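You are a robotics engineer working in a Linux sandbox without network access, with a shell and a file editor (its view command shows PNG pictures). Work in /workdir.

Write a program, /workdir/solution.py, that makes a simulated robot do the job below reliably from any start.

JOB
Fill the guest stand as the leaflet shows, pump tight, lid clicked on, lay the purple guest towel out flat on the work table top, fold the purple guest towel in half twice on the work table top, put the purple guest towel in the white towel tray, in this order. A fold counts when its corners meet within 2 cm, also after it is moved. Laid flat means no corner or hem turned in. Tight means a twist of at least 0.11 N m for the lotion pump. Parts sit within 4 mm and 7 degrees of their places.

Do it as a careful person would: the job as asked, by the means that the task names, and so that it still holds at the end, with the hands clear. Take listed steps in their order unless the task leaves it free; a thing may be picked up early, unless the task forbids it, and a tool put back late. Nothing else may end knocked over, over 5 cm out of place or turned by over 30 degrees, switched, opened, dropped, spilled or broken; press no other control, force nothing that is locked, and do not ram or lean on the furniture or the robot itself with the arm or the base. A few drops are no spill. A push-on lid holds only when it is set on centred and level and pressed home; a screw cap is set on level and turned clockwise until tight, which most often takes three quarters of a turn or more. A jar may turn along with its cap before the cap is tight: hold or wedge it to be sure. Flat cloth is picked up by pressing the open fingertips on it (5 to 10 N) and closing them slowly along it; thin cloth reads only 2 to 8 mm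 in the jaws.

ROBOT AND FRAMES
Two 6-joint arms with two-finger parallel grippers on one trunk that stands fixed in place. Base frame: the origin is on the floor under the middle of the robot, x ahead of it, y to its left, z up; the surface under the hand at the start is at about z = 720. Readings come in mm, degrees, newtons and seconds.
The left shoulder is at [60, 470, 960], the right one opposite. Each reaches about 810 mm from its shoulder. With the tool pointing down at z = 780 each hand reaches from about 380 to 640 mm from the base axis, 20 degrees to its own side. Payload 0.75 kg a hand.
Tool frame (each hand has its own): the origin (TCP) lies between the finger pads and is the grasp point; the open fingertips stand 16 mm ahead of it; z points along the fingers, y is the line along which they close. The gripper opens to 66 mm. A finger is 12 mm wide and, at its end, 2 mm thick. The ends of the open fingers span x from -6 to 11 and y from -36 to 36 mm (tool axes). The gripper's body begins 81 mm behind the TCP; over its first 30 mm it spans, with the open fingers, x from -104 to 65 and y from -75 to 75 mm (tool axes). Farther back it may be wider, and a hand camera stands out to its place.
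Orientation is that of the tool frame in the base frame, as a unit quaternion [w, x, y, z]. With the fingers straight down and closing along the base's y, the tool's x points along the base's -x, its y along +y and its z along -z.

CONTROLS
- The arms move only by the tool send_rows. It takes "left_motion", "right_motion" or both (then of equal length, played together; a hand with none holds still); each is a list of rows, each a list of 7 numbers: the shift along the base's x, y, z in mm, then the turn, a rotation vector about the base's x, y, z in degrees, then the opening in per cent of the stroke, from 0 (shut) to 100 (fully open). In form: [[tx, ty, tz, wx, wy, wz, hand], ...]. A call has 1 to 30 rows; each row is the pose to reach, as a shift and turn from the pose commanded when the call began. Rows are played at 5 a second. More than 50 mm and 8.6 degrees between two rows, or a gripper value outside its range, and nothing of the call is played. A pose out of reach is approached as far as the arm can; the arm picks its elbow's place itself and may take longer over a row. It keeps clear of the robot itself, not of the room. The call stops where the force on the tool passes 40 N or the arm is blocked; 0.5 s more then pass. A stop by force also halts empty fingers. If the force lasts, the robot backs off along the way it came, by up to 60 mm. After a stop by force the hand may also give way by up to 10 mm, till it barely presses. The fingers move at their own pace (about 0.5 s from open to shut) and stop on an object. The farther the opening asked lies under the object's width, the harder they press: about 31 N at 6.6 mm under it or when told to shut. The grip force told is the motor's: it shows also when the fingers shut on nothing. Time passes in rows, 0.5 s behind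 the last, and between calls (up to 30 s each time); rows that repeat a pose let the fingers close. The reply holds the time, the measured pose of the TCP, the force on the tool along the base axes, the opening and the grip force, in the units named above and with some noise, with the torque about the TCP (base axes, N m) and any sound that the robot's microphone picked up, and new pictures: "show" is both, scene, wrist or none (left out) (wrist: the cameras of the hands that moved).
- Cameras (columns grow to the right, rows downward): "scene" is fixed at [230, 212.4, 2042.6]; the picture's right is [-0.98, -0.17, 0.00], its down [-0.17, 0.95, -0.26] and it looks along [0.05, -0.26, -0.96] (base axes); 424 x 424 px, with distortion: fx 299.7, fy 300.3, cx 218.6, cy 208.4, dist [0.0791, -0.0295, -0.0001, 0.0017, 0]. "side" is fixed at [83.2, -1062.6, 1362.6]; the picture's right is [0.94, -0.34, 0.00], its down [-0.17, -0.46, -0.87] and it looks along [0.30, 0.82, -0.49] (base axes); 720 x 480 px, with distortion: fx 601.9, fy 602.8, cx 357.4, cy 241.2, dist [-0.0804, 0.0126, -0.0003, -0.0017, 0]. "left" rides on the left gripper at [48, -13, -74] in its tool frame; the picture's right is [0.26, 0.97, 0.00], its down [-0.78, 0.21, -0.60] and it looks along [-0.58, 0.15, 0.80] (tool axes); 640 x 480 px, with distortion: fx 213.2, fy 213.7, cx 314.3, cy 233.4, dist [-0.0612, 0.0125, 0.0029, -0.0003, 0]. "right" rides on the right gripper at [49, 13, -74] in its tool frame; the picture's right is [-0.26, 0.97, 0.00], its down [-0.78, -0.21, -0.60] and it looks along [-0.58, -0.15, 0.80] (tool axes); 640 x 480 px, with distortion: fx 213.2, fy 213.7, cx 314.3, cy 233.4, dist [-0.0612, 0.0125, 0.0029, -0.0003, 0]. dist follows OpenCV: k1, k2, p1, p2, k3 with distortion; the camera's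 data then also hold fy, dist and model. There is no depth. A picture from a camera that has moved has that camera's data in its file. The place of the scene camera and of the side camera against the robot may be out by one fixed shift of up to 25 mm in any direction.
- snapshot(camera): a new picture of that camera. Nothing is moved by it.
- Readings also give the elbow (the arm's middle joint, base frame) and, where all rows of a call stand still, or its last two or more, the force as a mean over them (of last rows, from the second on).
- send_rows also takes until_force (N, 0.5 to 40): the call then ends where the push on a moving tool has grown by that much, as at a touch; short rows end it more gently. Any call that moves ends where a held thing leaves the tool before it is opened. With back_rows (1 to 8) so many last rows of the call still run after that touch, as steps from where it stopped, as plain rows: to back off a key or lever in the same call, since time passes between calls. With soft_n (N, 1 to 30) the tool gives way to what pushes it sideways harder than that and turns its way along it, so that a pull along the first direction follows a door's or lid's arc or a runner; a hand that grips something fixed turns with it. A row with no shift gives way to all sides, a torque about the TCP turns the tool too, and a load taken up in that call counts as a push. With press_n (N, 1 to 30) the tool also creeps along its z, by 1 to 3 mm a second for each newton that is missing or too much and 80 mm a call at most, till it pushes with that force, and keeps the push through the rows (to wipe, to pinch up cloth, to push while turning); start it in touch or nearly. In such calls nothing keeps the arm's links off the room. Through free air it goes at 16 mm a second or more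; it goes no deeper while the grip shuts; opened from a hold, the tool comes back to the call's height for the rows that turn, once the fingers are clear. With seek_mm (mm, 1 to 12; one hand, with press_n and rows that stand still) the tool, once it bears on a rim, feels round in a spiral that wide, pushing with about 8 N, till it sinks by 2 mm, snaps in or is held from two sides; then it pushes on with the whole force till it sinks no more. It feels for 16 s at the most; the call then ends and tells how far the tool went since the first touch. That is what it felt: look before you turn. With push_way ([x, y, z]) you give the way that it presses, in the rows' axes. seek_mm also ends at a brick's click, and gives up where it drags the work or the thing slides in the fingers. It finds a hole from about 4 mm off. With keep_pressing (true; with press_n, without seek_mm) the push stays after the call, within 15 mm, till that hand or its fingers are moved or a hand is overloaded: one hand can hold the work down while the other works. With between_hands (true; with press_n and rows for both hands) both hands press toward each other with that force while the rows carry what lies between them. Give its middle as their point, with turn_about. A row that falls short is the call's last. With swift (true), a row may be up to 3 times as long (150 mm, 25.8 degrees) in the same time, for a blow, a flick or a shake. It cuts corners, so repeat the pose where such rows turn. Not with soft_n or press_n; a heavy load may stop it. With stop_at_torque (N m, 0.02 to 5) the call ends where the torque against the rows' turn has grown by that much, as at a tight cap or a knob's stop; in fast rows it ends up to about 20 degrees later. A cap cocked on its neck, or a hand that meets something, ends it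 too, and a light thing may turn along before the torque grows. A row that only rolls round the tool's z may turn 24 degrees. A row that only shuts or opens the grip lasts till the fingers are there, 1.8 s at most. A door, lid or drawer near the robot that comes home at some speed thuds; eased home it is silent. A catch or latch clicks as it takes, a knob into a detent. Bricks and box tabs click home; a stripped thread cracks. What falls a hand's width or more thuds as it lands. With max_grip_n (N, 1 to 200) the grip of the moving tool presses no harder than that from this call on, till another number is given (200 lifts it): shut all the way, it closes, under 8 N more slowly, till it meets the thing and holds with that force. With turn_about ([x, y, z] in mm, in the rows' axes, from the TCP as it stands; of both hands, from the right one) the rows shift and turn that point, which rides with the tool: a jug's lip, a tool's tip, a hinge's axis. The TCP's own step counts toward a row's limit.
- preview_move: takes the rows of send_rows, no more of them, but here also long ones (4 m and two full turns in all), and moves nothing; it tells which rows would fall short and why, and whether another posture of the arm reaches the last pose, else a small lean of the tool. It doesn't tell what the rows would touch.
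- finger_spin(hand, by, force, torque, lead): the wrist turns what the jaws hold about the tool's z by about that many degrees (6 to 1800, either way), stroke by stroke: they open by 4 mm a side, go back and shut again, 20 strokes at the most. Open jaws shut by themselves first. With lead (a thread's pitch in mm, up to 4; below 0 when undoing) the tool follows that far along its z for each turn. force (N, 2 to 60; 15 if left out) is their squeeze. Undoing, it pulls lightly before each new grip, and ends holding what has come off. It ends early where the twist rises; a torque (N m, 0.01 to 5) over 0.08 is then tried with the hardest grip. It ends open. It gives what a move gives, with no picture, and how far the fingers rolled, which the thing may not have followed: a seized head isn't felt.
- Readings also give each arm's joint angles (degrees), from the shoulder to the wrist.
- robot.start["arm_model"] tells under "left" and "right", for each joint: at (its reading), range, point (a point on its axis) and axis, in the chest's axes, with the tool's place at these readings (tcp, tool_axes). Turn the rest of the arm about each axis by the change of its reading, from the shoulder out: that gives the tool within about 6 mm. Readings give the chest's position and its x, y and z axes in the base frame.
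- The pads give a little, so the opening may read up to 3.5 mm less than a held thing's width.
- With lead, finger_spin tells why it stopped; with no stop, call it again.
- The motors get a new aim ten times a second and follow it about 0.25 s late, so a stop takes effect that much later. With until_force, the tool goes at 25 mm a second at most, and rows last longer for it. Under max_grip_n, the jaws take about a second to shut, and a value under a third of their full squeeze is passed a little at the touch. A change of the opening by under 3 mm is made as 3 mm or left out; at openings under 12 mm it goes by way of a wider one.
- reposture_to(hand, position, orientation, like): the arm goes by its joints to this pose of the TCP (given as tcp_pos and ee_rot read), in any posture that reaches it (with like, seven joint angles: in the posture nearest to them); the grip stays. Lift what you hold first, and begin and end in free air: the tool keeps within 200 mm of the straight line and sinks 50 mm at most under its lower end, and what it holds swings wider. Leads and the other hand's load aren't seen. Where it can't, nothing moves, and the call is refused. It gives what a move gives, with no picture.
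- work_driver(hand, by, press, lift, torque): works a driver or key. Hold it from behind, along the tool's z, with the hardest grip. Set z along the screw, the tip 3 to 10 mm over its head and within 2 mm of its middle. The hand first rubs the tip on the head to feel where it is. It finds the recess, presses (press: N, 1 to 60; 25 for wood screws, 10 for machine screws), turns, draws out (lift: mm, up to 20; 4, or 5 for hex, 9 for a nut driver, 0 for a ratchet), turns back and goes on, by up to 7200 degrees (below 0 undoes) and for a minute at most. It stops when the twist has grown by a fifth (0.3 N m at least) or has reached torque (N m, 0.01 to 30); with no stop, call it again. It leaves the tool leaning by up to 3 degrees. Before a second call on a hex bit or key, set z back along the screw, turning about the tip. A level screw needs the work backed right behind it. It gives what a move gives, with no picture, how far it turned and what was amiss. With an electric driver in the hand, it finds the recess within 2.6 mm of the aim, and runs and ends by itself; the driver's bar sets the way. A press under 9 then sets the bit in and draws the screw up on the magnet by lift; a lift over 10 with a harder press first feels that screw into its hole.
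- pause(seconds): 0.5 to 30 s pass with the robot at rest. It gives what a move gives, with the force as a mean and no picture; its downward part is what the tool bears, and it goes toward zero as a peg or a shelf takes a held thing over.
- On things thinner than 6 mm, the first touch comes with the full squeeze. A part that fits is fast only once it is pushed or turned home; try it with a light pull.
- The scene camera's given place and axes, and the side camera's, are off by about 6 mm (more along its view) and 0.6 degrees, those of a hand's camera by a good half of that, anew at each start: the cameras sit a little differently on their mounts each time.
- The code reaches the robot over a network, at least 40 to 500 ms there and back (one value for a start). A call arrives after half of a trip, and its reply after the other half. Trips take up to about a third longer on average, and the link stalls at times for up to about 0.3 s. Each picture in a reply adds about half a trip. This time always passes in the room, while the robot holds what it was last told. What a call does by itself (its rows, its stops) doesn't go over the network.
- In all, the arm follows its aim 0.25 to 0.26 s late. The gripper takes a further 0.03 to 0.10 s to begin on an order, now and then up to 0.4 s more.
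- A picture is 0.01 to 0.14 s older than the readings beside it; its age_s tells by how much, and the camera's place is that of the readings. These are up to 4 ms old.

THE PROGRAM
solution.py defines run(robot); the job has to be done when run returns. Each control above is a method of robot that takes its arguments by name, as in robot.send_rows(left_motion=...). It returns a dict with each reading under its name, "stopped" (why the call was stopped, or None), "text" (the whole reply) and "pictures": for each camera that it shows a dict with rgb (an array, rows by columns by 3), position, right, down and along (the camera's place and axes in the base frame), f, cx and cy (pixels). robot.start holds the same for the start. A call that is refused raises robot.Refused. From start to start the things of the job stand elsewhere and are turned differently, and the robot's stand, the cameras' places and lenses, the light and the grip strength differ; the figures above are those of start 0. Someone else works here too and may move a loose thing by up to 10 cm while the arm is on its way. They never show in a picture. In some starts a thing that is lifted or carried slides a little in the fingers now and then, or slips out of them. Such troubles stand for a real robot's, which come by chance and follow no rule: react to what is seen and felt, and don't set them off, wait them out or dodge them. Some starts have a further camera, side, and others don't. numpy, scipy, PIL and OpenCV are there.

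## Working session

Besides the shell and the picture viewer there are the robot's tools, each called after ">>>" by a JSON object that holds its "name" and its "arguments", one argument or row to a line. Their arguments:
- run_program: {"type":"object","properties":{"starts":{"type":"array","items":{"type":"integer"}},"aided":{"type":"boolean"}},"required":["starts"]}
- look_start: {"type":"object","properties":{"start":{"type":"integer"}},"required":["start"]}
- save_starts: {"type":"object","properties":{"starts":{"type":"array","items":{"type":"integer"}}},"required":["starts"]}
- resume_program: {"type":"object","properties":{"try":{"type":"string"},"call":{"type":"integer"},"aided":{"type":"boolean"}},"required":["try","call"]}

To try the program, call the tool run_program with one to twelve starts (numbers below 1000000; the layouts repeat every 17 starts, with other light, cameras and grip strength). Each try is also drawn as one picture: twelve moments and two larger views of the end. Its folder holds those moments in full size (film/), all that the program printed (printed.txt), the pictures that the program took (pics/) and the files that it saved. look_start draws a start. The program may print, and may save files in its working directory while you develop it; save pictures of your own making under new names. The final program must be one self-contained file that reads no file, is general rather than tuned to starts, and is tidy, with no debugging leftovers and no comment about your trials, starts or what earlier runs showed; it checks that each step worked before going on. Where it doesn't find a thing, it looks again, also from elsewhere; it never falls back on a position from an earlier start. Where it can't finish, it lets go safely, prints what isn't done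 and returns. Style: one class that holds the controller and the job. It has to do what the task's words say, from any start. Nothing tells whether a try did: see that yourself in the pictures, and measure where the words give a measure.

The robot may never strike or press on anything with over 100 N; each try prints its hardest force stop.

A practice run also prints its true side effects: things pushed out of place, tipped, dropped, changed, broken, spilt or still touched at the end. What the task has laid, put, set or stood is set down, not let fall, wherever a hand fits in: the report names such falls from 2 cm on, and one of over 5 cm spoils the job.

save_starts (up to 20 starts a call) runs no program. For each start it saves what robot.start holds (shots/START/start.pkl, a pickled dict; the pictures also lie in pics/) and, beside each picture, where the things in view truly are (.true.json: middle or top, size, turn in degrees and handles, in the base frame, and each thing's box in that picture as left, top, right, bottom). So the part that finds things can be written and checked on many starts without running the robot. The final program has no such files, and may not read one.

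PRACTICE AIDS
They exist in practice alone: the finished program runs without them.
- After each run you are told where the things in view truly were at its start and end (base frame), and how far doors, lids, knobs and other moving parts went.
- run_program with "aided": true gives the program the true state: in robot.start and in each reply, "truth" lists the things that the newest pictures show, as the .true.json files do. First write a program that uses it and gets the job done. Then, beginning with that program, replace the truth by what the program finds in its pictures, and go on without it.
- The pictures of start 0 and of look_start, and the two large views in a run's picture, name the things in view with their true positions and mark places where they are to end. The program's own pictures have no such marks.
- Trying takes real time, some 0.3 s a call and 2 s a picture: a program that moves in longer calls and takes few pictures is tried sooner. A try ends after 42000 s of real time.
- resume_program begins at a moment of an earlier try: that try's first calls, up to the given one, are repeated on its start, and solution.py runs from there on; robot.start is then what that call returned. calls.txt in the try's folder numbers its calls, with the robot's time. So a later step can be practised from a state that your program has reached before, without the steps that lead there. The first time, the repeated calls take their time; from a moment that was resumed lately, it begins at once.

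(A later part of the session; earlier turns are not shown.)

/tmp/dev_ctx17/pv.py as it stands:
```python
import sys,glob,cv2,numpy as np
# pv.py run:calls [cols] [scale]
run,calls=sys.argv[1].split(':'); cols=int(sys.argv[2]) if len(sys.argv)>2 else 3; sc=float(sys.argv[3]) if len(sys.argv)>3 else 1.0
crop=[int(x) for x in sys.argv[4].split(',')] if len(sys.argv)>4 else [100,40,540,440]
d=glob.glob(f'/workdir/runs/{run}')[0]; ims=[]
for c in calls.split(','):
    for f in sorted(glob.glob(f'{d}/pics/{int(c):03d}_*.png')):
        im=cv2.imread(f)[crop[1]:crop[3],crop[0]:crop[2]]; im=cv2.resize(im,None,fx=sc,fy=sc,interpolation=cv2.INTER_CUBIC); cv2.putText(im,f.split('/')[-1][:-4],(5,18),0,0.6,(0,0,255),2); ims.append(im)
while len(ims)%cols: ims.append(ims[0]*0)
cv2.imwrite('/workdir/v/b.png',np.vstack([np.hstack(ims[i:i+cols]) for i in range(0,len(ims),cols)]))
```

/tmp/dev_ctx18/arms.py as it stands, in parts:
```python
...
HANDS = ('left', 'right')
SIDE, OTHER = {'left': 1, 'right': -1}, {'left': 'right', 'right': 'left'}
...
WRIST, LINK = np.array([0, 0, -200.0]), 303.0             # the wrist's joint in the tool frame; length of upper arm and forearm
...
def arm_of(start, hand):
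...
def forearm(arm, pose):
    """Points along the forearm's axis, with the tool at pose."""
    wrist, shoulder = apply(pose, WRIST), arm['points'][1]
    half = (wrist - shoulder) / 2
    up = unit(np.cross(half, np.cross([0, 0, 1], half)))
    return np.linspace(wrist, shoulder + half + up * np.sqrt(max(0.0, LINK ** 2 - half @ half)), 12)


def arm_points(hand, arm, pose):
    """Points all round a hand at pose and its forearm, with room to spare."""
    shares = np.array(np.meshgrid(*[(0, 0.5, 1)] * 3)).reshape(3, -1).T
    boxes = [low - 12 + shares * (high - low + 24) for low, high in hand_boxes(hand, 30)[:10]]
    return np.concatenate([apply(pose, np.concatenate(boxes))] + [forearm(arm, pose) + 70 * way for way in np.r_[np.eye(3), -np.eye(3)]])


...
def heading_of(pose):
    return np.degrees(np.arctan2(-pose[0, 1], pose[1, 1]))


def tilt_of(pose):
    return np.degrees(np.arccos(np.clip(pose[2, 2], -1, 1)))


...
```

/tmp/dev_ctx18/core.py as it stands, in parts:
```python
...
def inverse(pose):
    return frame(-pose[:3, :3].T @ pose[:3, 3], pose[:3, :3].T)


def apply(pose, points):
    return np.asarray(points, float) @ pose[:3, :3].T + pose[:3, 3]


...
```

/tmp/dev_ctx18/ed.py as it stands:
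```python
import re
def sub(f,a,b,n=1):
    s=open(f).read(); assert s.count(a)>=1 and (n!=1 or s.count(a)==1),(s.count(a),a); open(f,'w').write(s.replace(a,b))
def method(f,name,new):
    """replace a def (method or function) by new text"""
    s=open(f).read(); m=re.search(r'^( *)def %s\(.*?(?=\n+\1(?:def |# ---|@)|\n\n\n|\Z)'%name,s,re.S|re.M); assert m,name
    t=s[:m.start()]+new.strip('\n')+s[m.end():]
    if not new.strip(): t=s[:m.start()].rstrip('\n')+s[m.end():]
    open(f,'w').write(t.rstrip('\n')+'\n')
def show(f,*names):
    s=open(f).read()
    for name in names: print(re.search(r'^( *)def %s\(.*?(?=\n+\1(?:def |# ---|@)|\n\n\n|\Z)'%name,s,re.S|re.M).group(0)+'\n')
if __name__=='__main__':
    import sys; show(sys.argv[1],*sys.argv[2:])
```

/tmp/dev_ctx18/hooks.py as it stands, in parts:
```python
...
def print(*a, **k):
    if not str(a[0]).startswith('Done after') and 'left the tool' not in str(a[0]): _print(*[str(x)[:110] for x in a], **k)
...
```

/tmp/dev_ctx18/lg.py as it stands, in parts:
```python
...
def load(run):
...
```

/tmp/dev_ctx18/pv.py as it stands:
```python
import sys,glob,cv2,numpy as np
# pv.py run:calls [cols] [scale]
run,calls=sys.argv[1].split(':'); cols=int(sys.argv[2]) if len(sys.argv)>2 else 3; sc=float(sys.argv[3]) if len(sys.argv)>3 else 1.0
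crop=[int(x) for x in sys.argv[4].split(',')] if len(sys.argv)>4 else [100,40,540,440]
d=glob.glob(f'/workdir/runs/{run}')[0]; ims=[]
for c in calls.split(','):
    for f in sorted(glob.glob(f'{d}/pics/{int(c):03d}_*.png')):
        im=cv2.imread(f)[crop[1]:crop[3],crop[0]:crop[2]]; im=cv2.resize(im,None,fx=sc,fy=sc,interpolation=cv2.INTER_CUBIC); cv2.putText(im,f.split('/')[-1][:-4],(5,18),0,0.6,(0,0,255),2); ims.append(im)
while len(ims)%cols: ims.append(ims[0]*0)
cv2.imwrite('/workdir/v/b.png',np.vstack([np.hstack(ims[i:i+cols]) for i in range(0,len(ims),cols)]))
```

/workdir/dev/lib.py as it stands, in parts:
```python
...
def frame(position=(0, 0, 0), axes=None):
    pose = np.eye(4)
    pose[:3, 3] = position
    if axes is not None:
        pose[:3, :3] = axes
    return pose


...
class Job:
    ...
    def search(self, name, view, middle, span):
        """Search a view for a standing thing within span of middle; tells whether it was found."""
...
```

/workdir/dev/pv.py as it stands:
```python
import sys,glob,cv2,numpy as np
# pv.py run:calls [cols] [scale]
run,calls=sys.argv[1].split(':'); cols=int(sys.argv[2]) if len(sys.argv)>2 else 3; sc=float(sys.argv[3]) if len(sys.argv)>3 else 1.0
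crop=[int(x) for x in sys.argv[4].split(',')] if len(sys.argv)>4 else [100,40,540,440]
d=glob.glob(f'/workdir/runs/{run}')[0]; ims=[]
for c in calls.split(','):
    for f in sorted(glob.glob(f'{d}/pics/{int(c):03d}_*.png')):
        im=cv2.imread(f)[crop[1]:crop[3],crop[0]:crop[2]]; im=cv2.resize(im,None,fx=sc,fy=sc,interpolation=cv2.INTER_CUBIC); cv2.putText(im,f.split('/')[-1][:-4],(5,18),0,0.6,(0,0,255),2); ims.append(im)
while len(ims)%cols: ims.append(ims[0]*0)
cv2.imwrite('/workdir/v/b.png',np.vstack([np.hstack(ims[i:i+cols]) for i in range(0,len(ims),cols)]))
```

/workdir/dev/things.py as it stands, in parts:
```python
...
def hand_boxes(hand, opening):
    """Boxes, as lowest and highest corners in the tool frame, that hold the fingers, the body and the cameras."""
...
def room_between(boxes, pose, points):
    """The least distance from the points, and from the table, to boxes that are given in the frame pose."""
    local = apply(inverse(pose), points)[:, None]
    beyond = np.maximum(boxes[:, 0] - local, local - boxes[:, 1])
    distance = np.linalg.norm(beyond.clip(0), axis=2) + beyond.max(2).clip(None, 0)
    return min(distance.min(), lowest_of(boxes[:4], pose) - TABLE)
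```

```bash
cd /workdir/dev && python - <<'E'
import re
s=open('job_towel.py').read()
for n in ('cloth_grasp','take_corner','making_way','hands_for','take_pair'):
    m=re.search(r'^    def %s\(.*?(?=^    def |\Z)'%n,s,re.S|re.M); print(m.group(0),end='')
s=open('arms.py').read()
m=re.search(r'^def arm_points\(.*?(?=^def |\Z)',s,re.S|re.M); print(m.group(0))
E
grep -H "hand on the other arm\|meet the other arm" ../runs/05[4-8]_start*/log.txt | grep STOP | cut -c9-140; cat ../runs/066_start215/pics/309_right.json ../runs/066_start215/pics/307_left.json| tr -d ' \n' | sed 's/"f":[^}]*}/\n/g'
```

```text
    def cloth_grasp(self, hand, point, heading, leeway, opening=40, other=(), room=5):
        """The pose with both fingertips down on point that closes about across heading, clear of the other arm's points; or None."""
        def rolls_freely(roll, lean):
            poses = [tool_at(np.r_[point[:2], TABLE + 35], tool_axes(bearing + np.sign(roll) * by, lean * by / abs(roll)))
                     for by in range(45, int(abs(roll)) - 15, 15)]
            return all(self.room(hand, pose, opening, other) > 0 for pose in poses)

        bearing, options, other = self.bearing(hand, point), [], np.reshape(other, (-1, 3))
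        points, in_tray = np.r_[self.obstacles(), self.top_of('blue tray', 8.0)], self.over('white tray', np.r_[point[:2], TABLE], -32)
        if in_tray:
            points = np.r_[points, self.top_of('white tray', 6.0)]
            points = points[~self.over('white tray', points, -8)]
        points = np.r_[points + (points[:, :1] <= PEDESTAL[0]) * np.array([12, 0, 12]), other]
        if point[0] < self.free_band()[0] - 35:
            return None
        for way in heading + np.arange(-180, 180, 15):
            off, outward = abs(wrap(way - heading, 180)), abs(wrap(way - bearing))
            cost = off / leeway + outward / 90 + 1.5 * (abs(wrap(way - heading)) > 90)
            options += [(cost + abs(lean) / 15, way, lean) for lean in range(-24, 41, 4) if off <= 3 * leeway and outward < 150]
        for _, way, lean in sorted(options):
            pose = tool_at(np.r_[point[:2], TABLE + 3 + 4 * in_tray], tool_axes(way, lean))
            if self.reach(hand, apply(pose, WRIST)) < 610 and self.room(hand, lifted(pose, 5), opening, points) > room \
                    and cdist(forearm(self.arm[hand], pose), other).min(initial=np.inf) > 45 and rolls_freely(wrap(way - bearing), lean) \
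                    and all(self.room_in_joints(hand, lifted(pose, up)) > 3 for up in (-10, 70)):
                return pose
        return None

    def take_corner(self, hand, corner, toward):
        """Pinch up a corner, by sight; gives how far from it the grasp lies."""
        for force in (10, 13, 16):
            other = self.other_arm(hand)
            grasp = self.corner_grasp(hand, corner, toward, other)
            if grasp is None:
                break
            self.travel(hand, lifted(grasp, 75), STROKE, show=True)
            corner = self.see_corner(hand, corner.point, 45)
            grasp = corner and self.corner_grasp(hand, corner, toward, other)
            if grasp is None:
                break
            if self.pinch(hand, grasp, 40, force) > THIN:
                return np.linalg.norm(apply(grasp, TIP)[:2] - corner.point)
        raise Trouble('a corner of the towel could not be taken')

    def making_way(pose, left, right):
        """Where the left hand, which has taken its corner at pose, waits while the right one takes the other."""
        shift = np.clip(260 - np.linalg.norm(left.point - right.point), 0, 60)
        return frame(pose[:3, 3] + [0, shift, min(shift, 20)], pose[:3, :3])

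    def hands_for(self, ends):
        """Which hand best takes which of two corners, and how far from them both the grasps lie; None if there is no way."""
        options = [(np.inf, None)]
        for left, right in (pair for pair in (ends, ends[::-1]) if pair[0].point[1] > pair[1].point[1] - 40):
            first = self.corner_grasp('left', left, right.point)
            if first is not None:
                taken = [arm_points('left', self.arm['left'], lifted(self.making_way(first, left, right), up)) for up in (-85, -30, 20)]
                second = self.corner_grasp('right', right, left.point, np.concatenate(taken) - [0, 8, 0])
                if second is not None:
                    miss = np.linalg.norm(apply(first, TIP)[:2] - left.point) + np.linalg.norm(apply(second, TIP)[:2] - right.point)
                    options.append((miss + (right.point[1] - left.point[1]) / 100, {'left': left, 'right': right}))
        return min(options, key=lambda option: option[0])

    def take_pair(self, pair):
        """Pinch up a corner with each hand; gives how far from them both the grasps lie."""
        left, right = pair['left'], pair['right']
        self.travel('right', self.aloft('right', np.r_[np.clip(right.point - [0, 70], [300, -400], [520, -280]), TABLE + 230], 50))
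        miss = self.take_corner('left', left, right.point)
        waiting = self.making_way(self.pose('left'), left, right)
        if waiting[1, 3] > self.pose('left')[1, 3] + 3:
            self.move('left', [lifted(self.pose('left'), 15), waiting], speed=60)
        return miss + self.take_corner('right', right, left.point)

def arm_points(hand, arm, pose):
    """Points all round a hand at pose and its forearm, with room to spare."""
    shares = np.array(np.meshgrid(*[(0, 0.5, 1)] * 3)).reshape(3, -1).T
    boxes = [low - 12 + shares * (high - low + 24) for low, high in hand_boxes(hand, 30)[:10]]
    return np.concatenate([apply(pose, np.concatenate(boxes))] + [forearm(arm, pose) + 70 * way for way in np.r_[np.eye(3), -np.eye(3)]])



054_start41/log.txt:  STOP 363 None ['right hand out of reach, approached as far as the arm can: row 13 (row 13: the arm would meet 
054_start41/log.txt:  STOP 382 None ['right hand out of reach, approached as far as the arm can: row 11 (row 11: the arm would meet 
054_start44/log.txt:  STOP 316 None ['right hand out of reach, approached as far as the arm can: row 15 (row 15: the arm would meet 
054_start44/log.txt:  STOP 317 None ['right hand out of reach, approached as far as the arm can: row 1 (row 1: the arm would meet th
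054_start44/log.txt:  STOP 319 None ['right hand out of reach, approached as far as the arm can: row 1 (row 1: the arm would meet th
054_start44/log.txt:  STOP 320 None ['right hand out of reach, approached as far as the arm can: row 1 (row 1: the arm would meet th
054_start44/log.txt:  STOP 322 None ['right hand out of reach, approached as far as the arm can: row 1 (row 1: the arm would meet th
054_start44/log.txt:  STOP 323 None ['right hand out of reach, approached as far as the arm can: row 1 (row 1: the arm would meet th
054_start44/log.txt:  STOP 325 None ['right hand out of reach, approached as far as the arm can: row 1 (row 1: the arm would meet th
054_start44/log.txt:  STOP 326 None ['right hand out of reach, approached as far as the arm can: row 1 (row 1: the arm would meet th
054_start44/log.txt:  STOP 327 None ['left hand out of reach, approached as far as the arm can: row 1 (row 1: the arm would meet the
054_start44/log.txt:  STOP 328 None ['left hand out of reach, approached as far as the arm can: row 1 (row 1: the arm would meet the
054_start45/log.txt:  STOP 231 None ['right hand out of reach, approached as far as the arm can: row 9 (row 9: the arm would meet th
055_start46/log.txt:  STOP 272 stopped in row 6 (right hand): the arm was blocked (hand on the other arm); the commanded pose is now
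055_start50/log.txt:  STOP 2 None ['right hand out of reach, approached as far as the arm can: row 15 (row 15: the arm would meet th
057_start75/log.txt:  STOP 303 stopped in row 5 (left hand): the force on the tool passed its limit at 40 N (the readings are from a
057_start78/log.txt:  STOP 317 stopped in row 6 (left hand): the force on the tool passed its limit at 40 N (the readings are from a
058_start79/log.txt:  STOP 289 stopped in row 14 (right hand): the arm was blocked (hand on the other arm); the commanded pose is no
058_start80/log.txt:  STOP 255 None ['right hand out of reach, approached as far as the arm can: row 7 (row 7: the arm would meet th
058_start90/log.txt:  STOP 255 stopped in row 8 (right hand): the arm was blocked (hand on the other arm); the commanded pose is now
{"position":[436.9,-16.5,862.9],"right":[0.4005,0.906,0.137],"down":[0.4788,-0.3344,0.8117],"along":[0.7812,-0.2595,-0.5678],
{"position":[266.0,30.2,827.7],"right":[0.2653,0.9637,0.0296],"down":[0.7509,-0.2258,0.6207],"along":[0.6048,-0.1425,-0.7835],
```

```bash
cd /workdir/dev && python pv.py 066_start215:300,307,309,319
```

```text
(no output)
```

View /workdir/v/b.png

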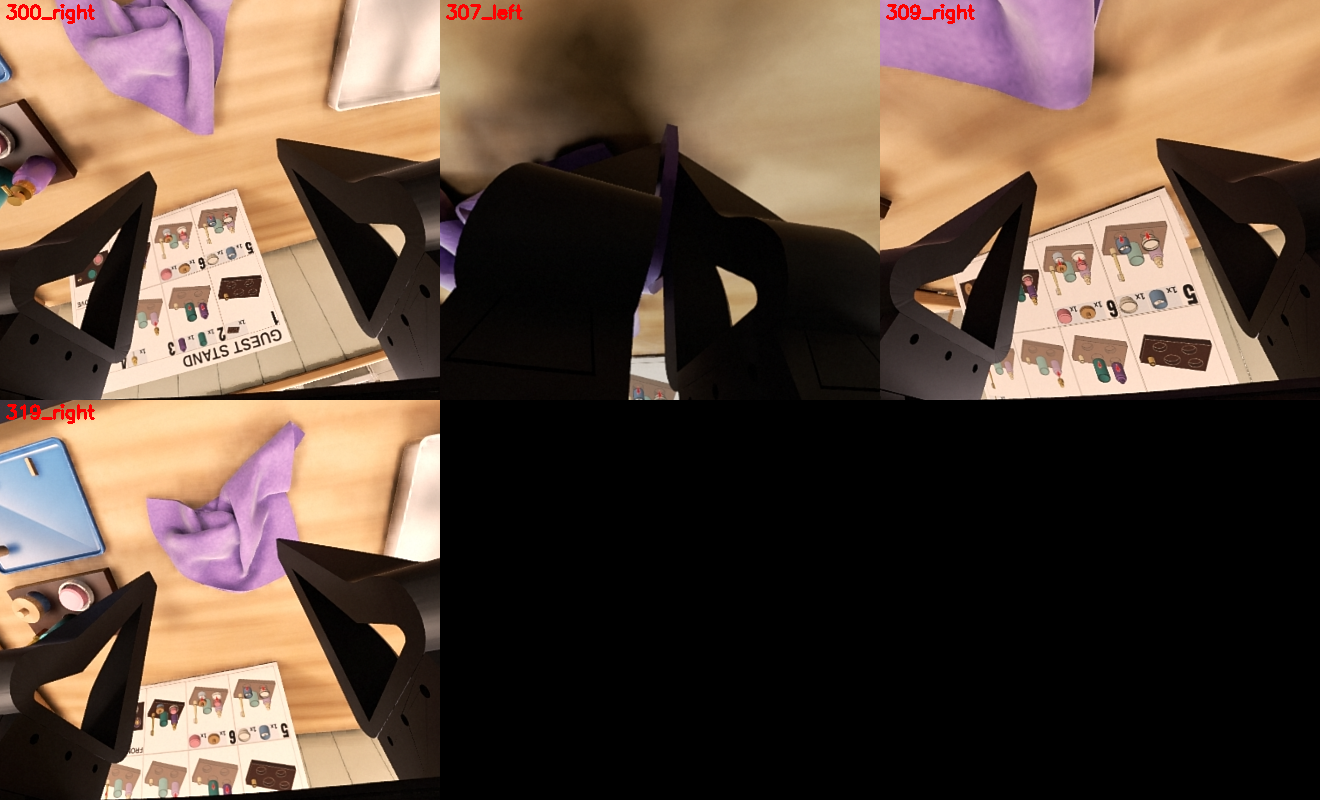

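```bash
cd /workdir/dev && python - <<'E'
import re
s=open('arms.py').read()
for n in ('forearm','hand_boxes'):
    m=re.search(r'^def %s\(.*?(?=^def |\Z)'%n,s,re.S|re.M); print(m.group(0).rstrip())
E
python ed.py job_stand.py room; cat > t125.py <<'E'
import pickle,re,glob,sys,numpy as np
from lib import *
np.set_printoptions(suppress=True,precision=0,linewidth=200)
def pose_of(r,h):
    w,x,y,z=r[h+'_ee_rot']; return frame(r[h+'_tcp_pos'],Rotation.from_quat([x,y,z,w]).as_matrix())
for f in sorted(glob.glob('../runs/05[5-8]_start*/log.txt')):
    ks=[(int(l.split()[1]),'TOUCH' if 'on the other arm' in l else 'would') for l in open(f) if 'STOP' in l and 'other arm' in l]
    if not ks: continue
    try: P=pickle.load(open(f[:-3]+'pkl','rb'))
    except Exception as e: print(f,e); continue
    if '-k' in sys.argv: print(P.keys(),type(P['log'][5]),len(P['log'][5]),[type(x) for x in P['log'][5]]); break
E
python t125.py -k
```

```text
def forearm(arm, pose):
    """Points along the forearm's axis, with the tool at pose."""
    wrist, shoulder = apply(pose, WRIST), arm['points'][1]
    half = (wrist - shoulder) / 2
    up = unit(np.cross(half, np.cross([0, 0, 1], half)))
    return np.linspace(wrist, shoulder + half + up * np.sqrt(max(0.0, LINK ** 2 - half @ half)), 12)
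    def room(self, hand, pose, opening, points, with_load=False):
        """The least distance of the hand, and of its load if asked, from the points."""
        points = points[np.linalg.norm(points - pose[:3, 3], axis=1) < 240]
        if not len(points):
            return 100.0
        room = room_between(hand_boxes(hand, opening), pose, points)
        if with_load and hand == 'right' and self.load:
            local = apply(inverse(pose @ self.in_hand), points)
            radius, length = BULK[self.load]
            beyond = np.c_[np.hypot(local[:, 0], local[:, 1]) - radius, -local[:, 2], local[:, 2] - length]
            room = min(room, np.linalg.norm(beyond.clip(0), axis=1).min())
        return room

dict_keys(['start', 'log', 'views', 'state', 'cov', 'mount', 'table', 'opening', 'known']) <class 'dict'> 3 [<class 'str'>, <class 'str'>, <class 'str'>]Traceback (most recent call last):
  File "<stdin>", line 4, in <module>
AttributeError: 'NoneType' object has no attribute 'group'
```

```bash
cd /workdir/dev && grep -h -A16 "^def hand_boxes" core.py shapes.py things.py | cut -c1-190 | head -16; grep -h "^WRIST\|^LINK\|^BODY\|^HAND_" core.py arms.py shapes.py | cut -c1-250; python - <<'E'
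import pickle
P=pickle.load(open('../runs/058_start90/log.pkl','rb')); print(P['log'][255].keys())
E
sed -i '$d' t125.py; cat >> t125.py <<'E'
    arm={h:arm_of(P['start'],h) for h in HANDS}
    for k,kind in ks:
        e=P['log'][k]; r=[v for v in e.values() if isinstance(v,dict) and 'left_tcp_pos' in v][0]
        T={h:pose_of(r,h) for h in HANDS}; o=[]
        for h in HANDS:
            oth=arm_points(OTHER[h],arm[OTHER[h]],T[OTHER[h]])
            o+=[room_between(hand_boxes(h,66),T[h],oth),cdist(forearm(arm[h],T[h]),oth).min()]
        print(f[8:-8],k,kind,'room/forearm L,R',np.array(o),'axes %.0f'%cdist(*[forearm(arm[h],T[h]) for h in HANDS]).min(),*['%s %s h%.0f t%.0f'%(h[0],T[h][:3,3],heading_of(T[h]),180-tilt_of(T[h])) for h in HANDS],'Rwrist in L',apply(inverse(T['left']),apply(T['right'],WRIST)),'Lwrist in R',apply(inverse(T['right']),apply(T['left'],WRIST)))
E
python t125.py
```

```text
def hand_boxes(hand, opening):
    """Boxes, as lowest and highest corners in the tool frame, that hold the fingers, the body and the cameras."""
    side = 1 if hand == 'right' else -1
    boxes = [((-32, -76, -112), (32, 76, -79)), ((-106, -25, -140), (0, 25, -79)), ((-40, -40, -220), (40, 40, -112)),
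             ((25, 13 * side - 17, -110), (67, 13 * side + 17, -60))]
    for back, front, inner, outer, low, high in ((-6, 11, 0, 4.5, 8, 16), (-9, 12, 0, 8.5, 0, 8), (-14, 16, 1.5, 17, -20, 0),
                                                 (-23, 22, 3.5, 27, -45, -20), (-27, 27, 6, 29, -66, -45), (-27, 27, 0, 42, -80, -66)):
        boxes += [((back, opening / 2 + inner, low), (front, opening / 2 + outer, high)),
                  ((back, -opening / 2 - outer, low), (front, -opening / 2 - inner, high))]
    return np.array(boxes, float)


def surface_of(cylinders):
    """Points on upright cylinders (x, y, radius, foot, top)."""
    rings = [ring((x, y, z), radius, 16)[:, 0] for x, y, radius, foot, top in cylinders
             for z in np.linspace(foot, top, int(2 + (top - foot) / 12))]
WRIST, LINK = np.array([0, 0, -200.0]), 303.0             # the wrist's joint in the tool frame; length of upper arm and forearm
dict_keys(['name', 'args', 'reply'])
055_start46 272 TOUCH room/forearm L,R [ 15. 111.   5.  67.] axes 188 l [254. 111. 774.] h-43 t2 r [466.   8. 742.] h-165 t20 Rwrist in L [-182.   21. -158.] Lwrist in R [ -93. -140. -285.]
055_start50 2 would room/forearm L,R [ -5.  55. -10.  63.] axes 126 l [ 351.   20. 1002.] h-0 t2 r [ 295. -128. 1009.] h29 t9 Rwrist in L [  39. -119. -207.] Lwrist in R [ -91.   85. -213.]
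057_start75 303 TOUCH room/forearm L,R [  7.  77. -14.  80.] axes 150 l [336.  32. 772.] h-9 t7 r [ 282. -128.  785.] h39 t15 Rwrist in L [ -20. -148. -191.] Lwrist in R [ -95.  115. -218.]
057_start78 317 TOUCH room/forearm L,R [ 7. 88. -1. 90.] axes 159 l [358.  20. 769.] h-3 t7 r [ 303. -152.  791.] h34 t17 Rwrist in L [  -2. -159. -196.] Lwrist in R [ -93.  128. -217.]
058_start79 289 TOUCH room/forearm L,R [  3. 143.  -3.  78.] axes 200 l [335. 145. 763.] h-41 t2 r [484.   6. 747.] h31 t21 Rwrist in L [-185.  -70. -175.] Lwrist in R [ -15.  198. -219.]
058_start80 255 would room/forearm L,R [ -1.  87. -12.  36.] axes 147 l [368.  56. 772.] h-19 t3 r [552. -48. 741.] h8 t31 Rwrist in L [-114.  -72. -143.] Lwrist in R [  28.  111. -291.]
058_start90 255 TOUCH room/forearm L,R [ -7. 124.  12.  81.] axes 188 l [276.  27. 775.] h-35 t2 r [497. -56. 741.] h-169 t10 Rwrist in L [-198.   34. -171.] Lwrist in R [-153. -116. -264.]
```

```bash
cd /workdir/dev && python - <<'E'
import re
s=open('job_towel.py').read()
for n in ('spread','pinch'):
    m=re.search(r'^    def %s\(.*?(?=^    def |\Z)'%n,s,re.S|re.M); print(m.group(0),end='')
E
diff <(sed -n '/def spread(/,/def draw_out/p' ../runs/057_start75/solution.py) <(sed -n '/def spread(/,/def draw_out/p' job_towel.py) | wc -l; grep -B3 "STOP 303" ../runs/057_start75/log.txt | cut -c1-150; sed -n 1,14p dry2.py | cut -c1-200
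```

```text
    def spread(self):
        """With the towel in both hands: lift it, pull it taut and draw it down onto the table, toward the robot.

        Each hand faces along the hem about as it did when it took it, so that no corner is twisted. Held by a short
        hem it is laid aslant, so that both hands can get at a long one. Gives the length of cloth between the hands."""
        def both(*stops):
            return {hand: [turn([0, 0, slant]) @ [ahead, SIDE[hand] * width / 2, height] + np.r_[near, 0] for ahead, width, height in stops]
                    for hand in HANDS}

        near, slant, span, headings, lifts = self.towel_place(), 0, np.clip(self.span() - 15, 225, 345), {}, {}
        for hand in HANDS:
            away = abs(wrap(self.heading(hand) - angle_of(self.tips(OTHER[hand]) - self.tips(hand)))) > 100
            headings[hand], bearing = SIDE[hand] * (50 if away else -50), self.bearing(hand, self.tips(hand))
            halfway = (bearing + wrap(self.heading(hand) - bearing) + headings[hand]) / 2
            lifts[hand] = [lifted(self.pose(hand), 60), self.aloft(hand, self.tips(hand) + [0, SIDE[hand] * max(0, 130 - self.span() / 2), 130], halfway)]
        self.glide(lifts)
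        self.lead(both((160, span, 340), (160, span + 10, 340)), headings, speed=100)
        for span in np.arange(span + 25, 385, 15):
            before = self.span()
            self.lead(both((160, span, 340)), headings, speed=40, touch=True)
            say('  span', round(span), round(self.span() - before, 1), self.gap('left'), self.gap('right'))
            if self.span() - before < 9.8:
                break
        peek(self, self.robot, 'taut %s %.0f' % (list(headings.values()), self.span()))
        span = self.span() - 8
        hang, last = min(LONG - 25, SHORT * LONG / (span + 55)), min(span, LONG - 2 * INSET)
        if span > SHORT:
            headings = {hand: FACING[hand] if headings[hand] * FACING[hand] > 0 else headings[hand] for hand in HANDS}
        else:
            near, slant, headings = near + [40, -65], 20, {hand: headings[hand] + 20 for hand in HANDS}
        self.lead(both((370 - slant, span, hang + 10)), headings)
        self.call('pause', seconds=1)
        self.lead(both((260 - slant, span, hang - 35), (75, span, 50), (28, last, 12)), headings, within=8, show=True)
        self.release({hand: stops[0] for hand, stops in both((28, last, 12)).items()}, headings, -0.3 * turn([0, 0, slant])[:2, 0], 30)
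        return span

    def pinch(self, hand, grasp, opening, force, rise=12.0):
        """Press the open fingertips on the cloth, close them along it and lift; gives the thickness held."""
        self.move(hand, self.way_round(hand, self.pose(hand), lifted(grasp, rise + 35)) + [lifted(grasp, rise + 2)], opening, speed=80)
        if self.reply['stopped']:
            raise Trouble(f'the {hand} arm was stopped: {self.reply["stopped"]}')
        self.settle(hand, lifted(grasp, rise), 3.0, 2)
        aim = self.pressing(hand, grasp[:3, 3] + [0, 0, 2], force)
        self.move(hand, frame(aim, grasp[:3, :3]), speed=20, touch=True, show=True)
        say('  pressed', hand, round(heading_of(grasp)), round(np.degrees(np.arccos(-grasp[2, 2]))), self.tips(hand) - apply(grasp, TIP), self.reply[hand + '_force'])
        self.grip({hand: 0}, int(opening / 4.4))
        self.adrift.add(hand)
        self.move(hand, lifted(self.pose(hand), 20), speed=40, show=True)
        say('  closed', self.gap(hand))
        return self.gap(hand)

0
  folded 181.1288418174591
FOLDED SPREAD 15.0 298 (298) [[272, -129, 734], [273, -127, 744], [279, -116, 745], [276, -125, 724]] 0.26 753.0 gap 66.1 63.7
NOTE layers 13 17 300
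  STOP 303 stopped in row 5 (left hand): the force on the tool passed its limit at 40 N (the readings are from after the stop) (hand on the other arm)
from dry import *
lib.layer_corners=lambda v,p,a,l:p+np.array([[0,0],[5,5.]]); lib.peek=lambda *a:None; lib.show_corners=lambda *a:None; lib.say=lambda *a:print(*a) if 'NOTE' in str(a[0]) else None
def rect(x0,y0,a,b):
    c=np.array([(x0,y0),(x0+a,y0),(x0+a,y0+b),(x0,y0+b)]); o=np.concatenate([np.linspace(p,q,int(np.linalg.norm(q-p)/2),endpoint=False) for p,q in zip(c,np.roll(c,-1,0))]); return o,np.zeros(len(o),bo
for st in map(int,sys.argv[1:]):
    J=dry(st,stop='mug'); m=J.robot; T=shot(st)[1]; t=T['white towel tray']; J.state[J.part['white tray']]=[*t['centre'][:2],wrap(t['yaw']+90,90)]; J.known.add('white tray'); m.skip=[]; m.width=3
    p=J.towel_place(); O=[rect(p[0],p[1]-LONG/2,SHORT,LONG)]; lib.towel_outline=lambda *a:O[0]
    t0=time.process_time()
    far=J.flatten(); cs=corners_of(*O[0]); pair=J.best_pair([(0,e) for e in combinations(cs,2)]); print(st,p,J.take_pair(pair),J.spread())
    J.fold_lengthwise(far); O[0]=rect(p[0],p[1]-LONG/2,144,LONG); s=J.see_strip(); m.width=7
    J.see_end=lambda e,w,*a:(e,w); J.see_edge=lambda p,o,l:(p,o)
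    print(J.fold_across(*s)); O[0]=rect(p[0],p[1]-LONG/2+60,144,178); f=J.fold; m.width=4; J.unfold(); J.fold=f
    O[0]=rect(t['centre'][0]-72,t['centre'][1]-89,144,178)
    try: J.stow_towel()
```

```bash
cd /workdir/dev && grep -l "hands_for\|best_pair" t*.py dry*.py; sed -n '/^def show_corners/,/^def /p' hooks.py | cut -c1-300; grep -m1 -B1 -A1 "^seen" ../runs/058_start90/log.txt | cut -c1-420; grep -n "SimpleNamespace(" cloth.py | cut -c1-220; python - <<'E'
import re
s=open('job_towel.py').read()
for n in ('corner_grasp',):
    m=re.search(r'^    def %s\(.*?(?=^    def |\Z)'%n,s,re.S|re.M); print(m.group(0),end='')
E
```

```text
t107.py
dry2.py
def show_corners(o, cs): say('outline', round(area_of(o) / LONG / SHORT, 2), [(c.point.round().astype(int).tolist(), round(c.angle), round(c.flaw)) for c in cs])
outline 0.3 [([301, -176], 84, 3), ([536, -44], 78, 7), ([316, 30], 18, 3)]
seen 245 (245) [[294, 19, 724], [369, -93, 723], [294, -180, 723], [506, -42, 723]] 0.3 778.0 gap 66.1 65.5
  pressed left -24 0 [-1.9  1.8 -2.7] [-0.2, -1.6, 11.6]
70:    return SimpleNamespace(point=point, edges=edges, inward=unit(edges.sum(0)), angle=angle, flaw=rough + blunt, index=k)
    def corner_grasp(self, hand, corner, toward, other=()):
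        """A grasp for a corner: on the hem that leads toward a point if it lies clean, else round its tip, else farther along."""
        along, across = sorted(corner.edges, key=lambda edge: edge @ (corner.point - toward))
        across = unit(across - across @ along * along)
        options = [(inset * along + 12 * across, along, 10 + inset / 8) for inset in (INSET, 35, 60, 85)]
        options.insert(1, (17 * corner.inward, corner.inward, 25))
        for shift, way, leeway in options[int(abs(corner.angle - 90) > 20 or corner.flaw > 7):]:
            grasp = self.cloth_grasp(hand, corner.point + shift, angle_of(way), leeway, other=other)
            if grasp is not None:
                return grasp
        return None
```

```bash
cd /workdir; ls; cmp solution.py final_v2.py && echo same; wc solution.py; cd dev; ls | head -200
```

```text
data
dev
final_v1.py
final_v2.py
pics
runs
shots
solution.py
start0
summ.py
v
same
  2602  18060 146568 solution.py
arms.py
both.sh
build.py
cloth.py
core.py
dd.py
devonly.py
drop.py
drops.pkl
drops2.pkl
dry.py
dry.sh
dry2.py
dry3.py
dv.py
e1.py
e10.py
e11.py
e12.py
e13.py
e14.py
e15.py
e2.py
e20.py
e21.py
e22.py
e23.py
e24.py
e25.py
e26.py
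e27.py
e28.py
e29.py
e3.py
e4.py
e5.py
e6.py
e7.py
e8.py
e9.py
ed.py
ex.py
fallen.py
fits.pkl
head.py
hooks.py
job_base.py
job_main.py
job_stand.py
job_towel.py
job_towel_old.txt
lg.py
lib.py
lib_old.py
mock.py
mount.pkl
p.py
p1.py
p140.py
p141.py
p142.py
p143.py
p2.py
p3.py
p4.py
p_final1.py
p_final2.py
pv.py
replay.py
rs.py
shapes.py
sm.py
sp.py
ss.py
st.py
stops.py
strip.py
t1.py
t10.py
t100.py
t101.py
t102.py
t103.py
t104.py
t105.py
t106.py
t107.py
t108.py
t11.py
t110.py
t111.py
t112.py
t113.py
t114.py
t115.py
t116.py
t117.py
t118.py
t119.py
t12.py
t120.py
t121.py
t122.py
t123.py
t124.py
t125.py
t13.py
t14.py
t15.py
t16.py
t17.py
t18.py
t19.py
t2.py
t20.py
t21.py
t22.py
t23.py
t24.py
t25.py
t26.py
t27.py
t28.py
t29.py
t3.py
t30.py
t31.py
t32.py
t33.py
t34.py
t35.py
t36.py
t37.py
t38.py
t39.py
t4.py
t40.py
t41.py
t42.py
t43.py
t44.py
t45.py
t46.py
t47.py
t48.py
t49.py
t5.py
t50.py
t51.py
t52.py
t53.py
t54.py
t55.py
t56.py
t57.py
t58.py
t59.py
t6.py
t60.py
t61.py
t62.py
t63.py
t64.py
t65.py
t66.py
t67.py
t68.py
t69.py
t7.py
t70.py
t71.py
t72.py
t73.py
t74.py
t75.py
t76.py
t77.py
t78.py
t8.py
t80.py
t81.py
t82.py
t83.py
t84.py
t85.py
t86.py
t87.py
t88.py
t89.py
t9.py
t90.py
t91.py
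t92.py
t93.py
t94.py
t95.py
t96.py
t97.py
t98.py
t99.py
```

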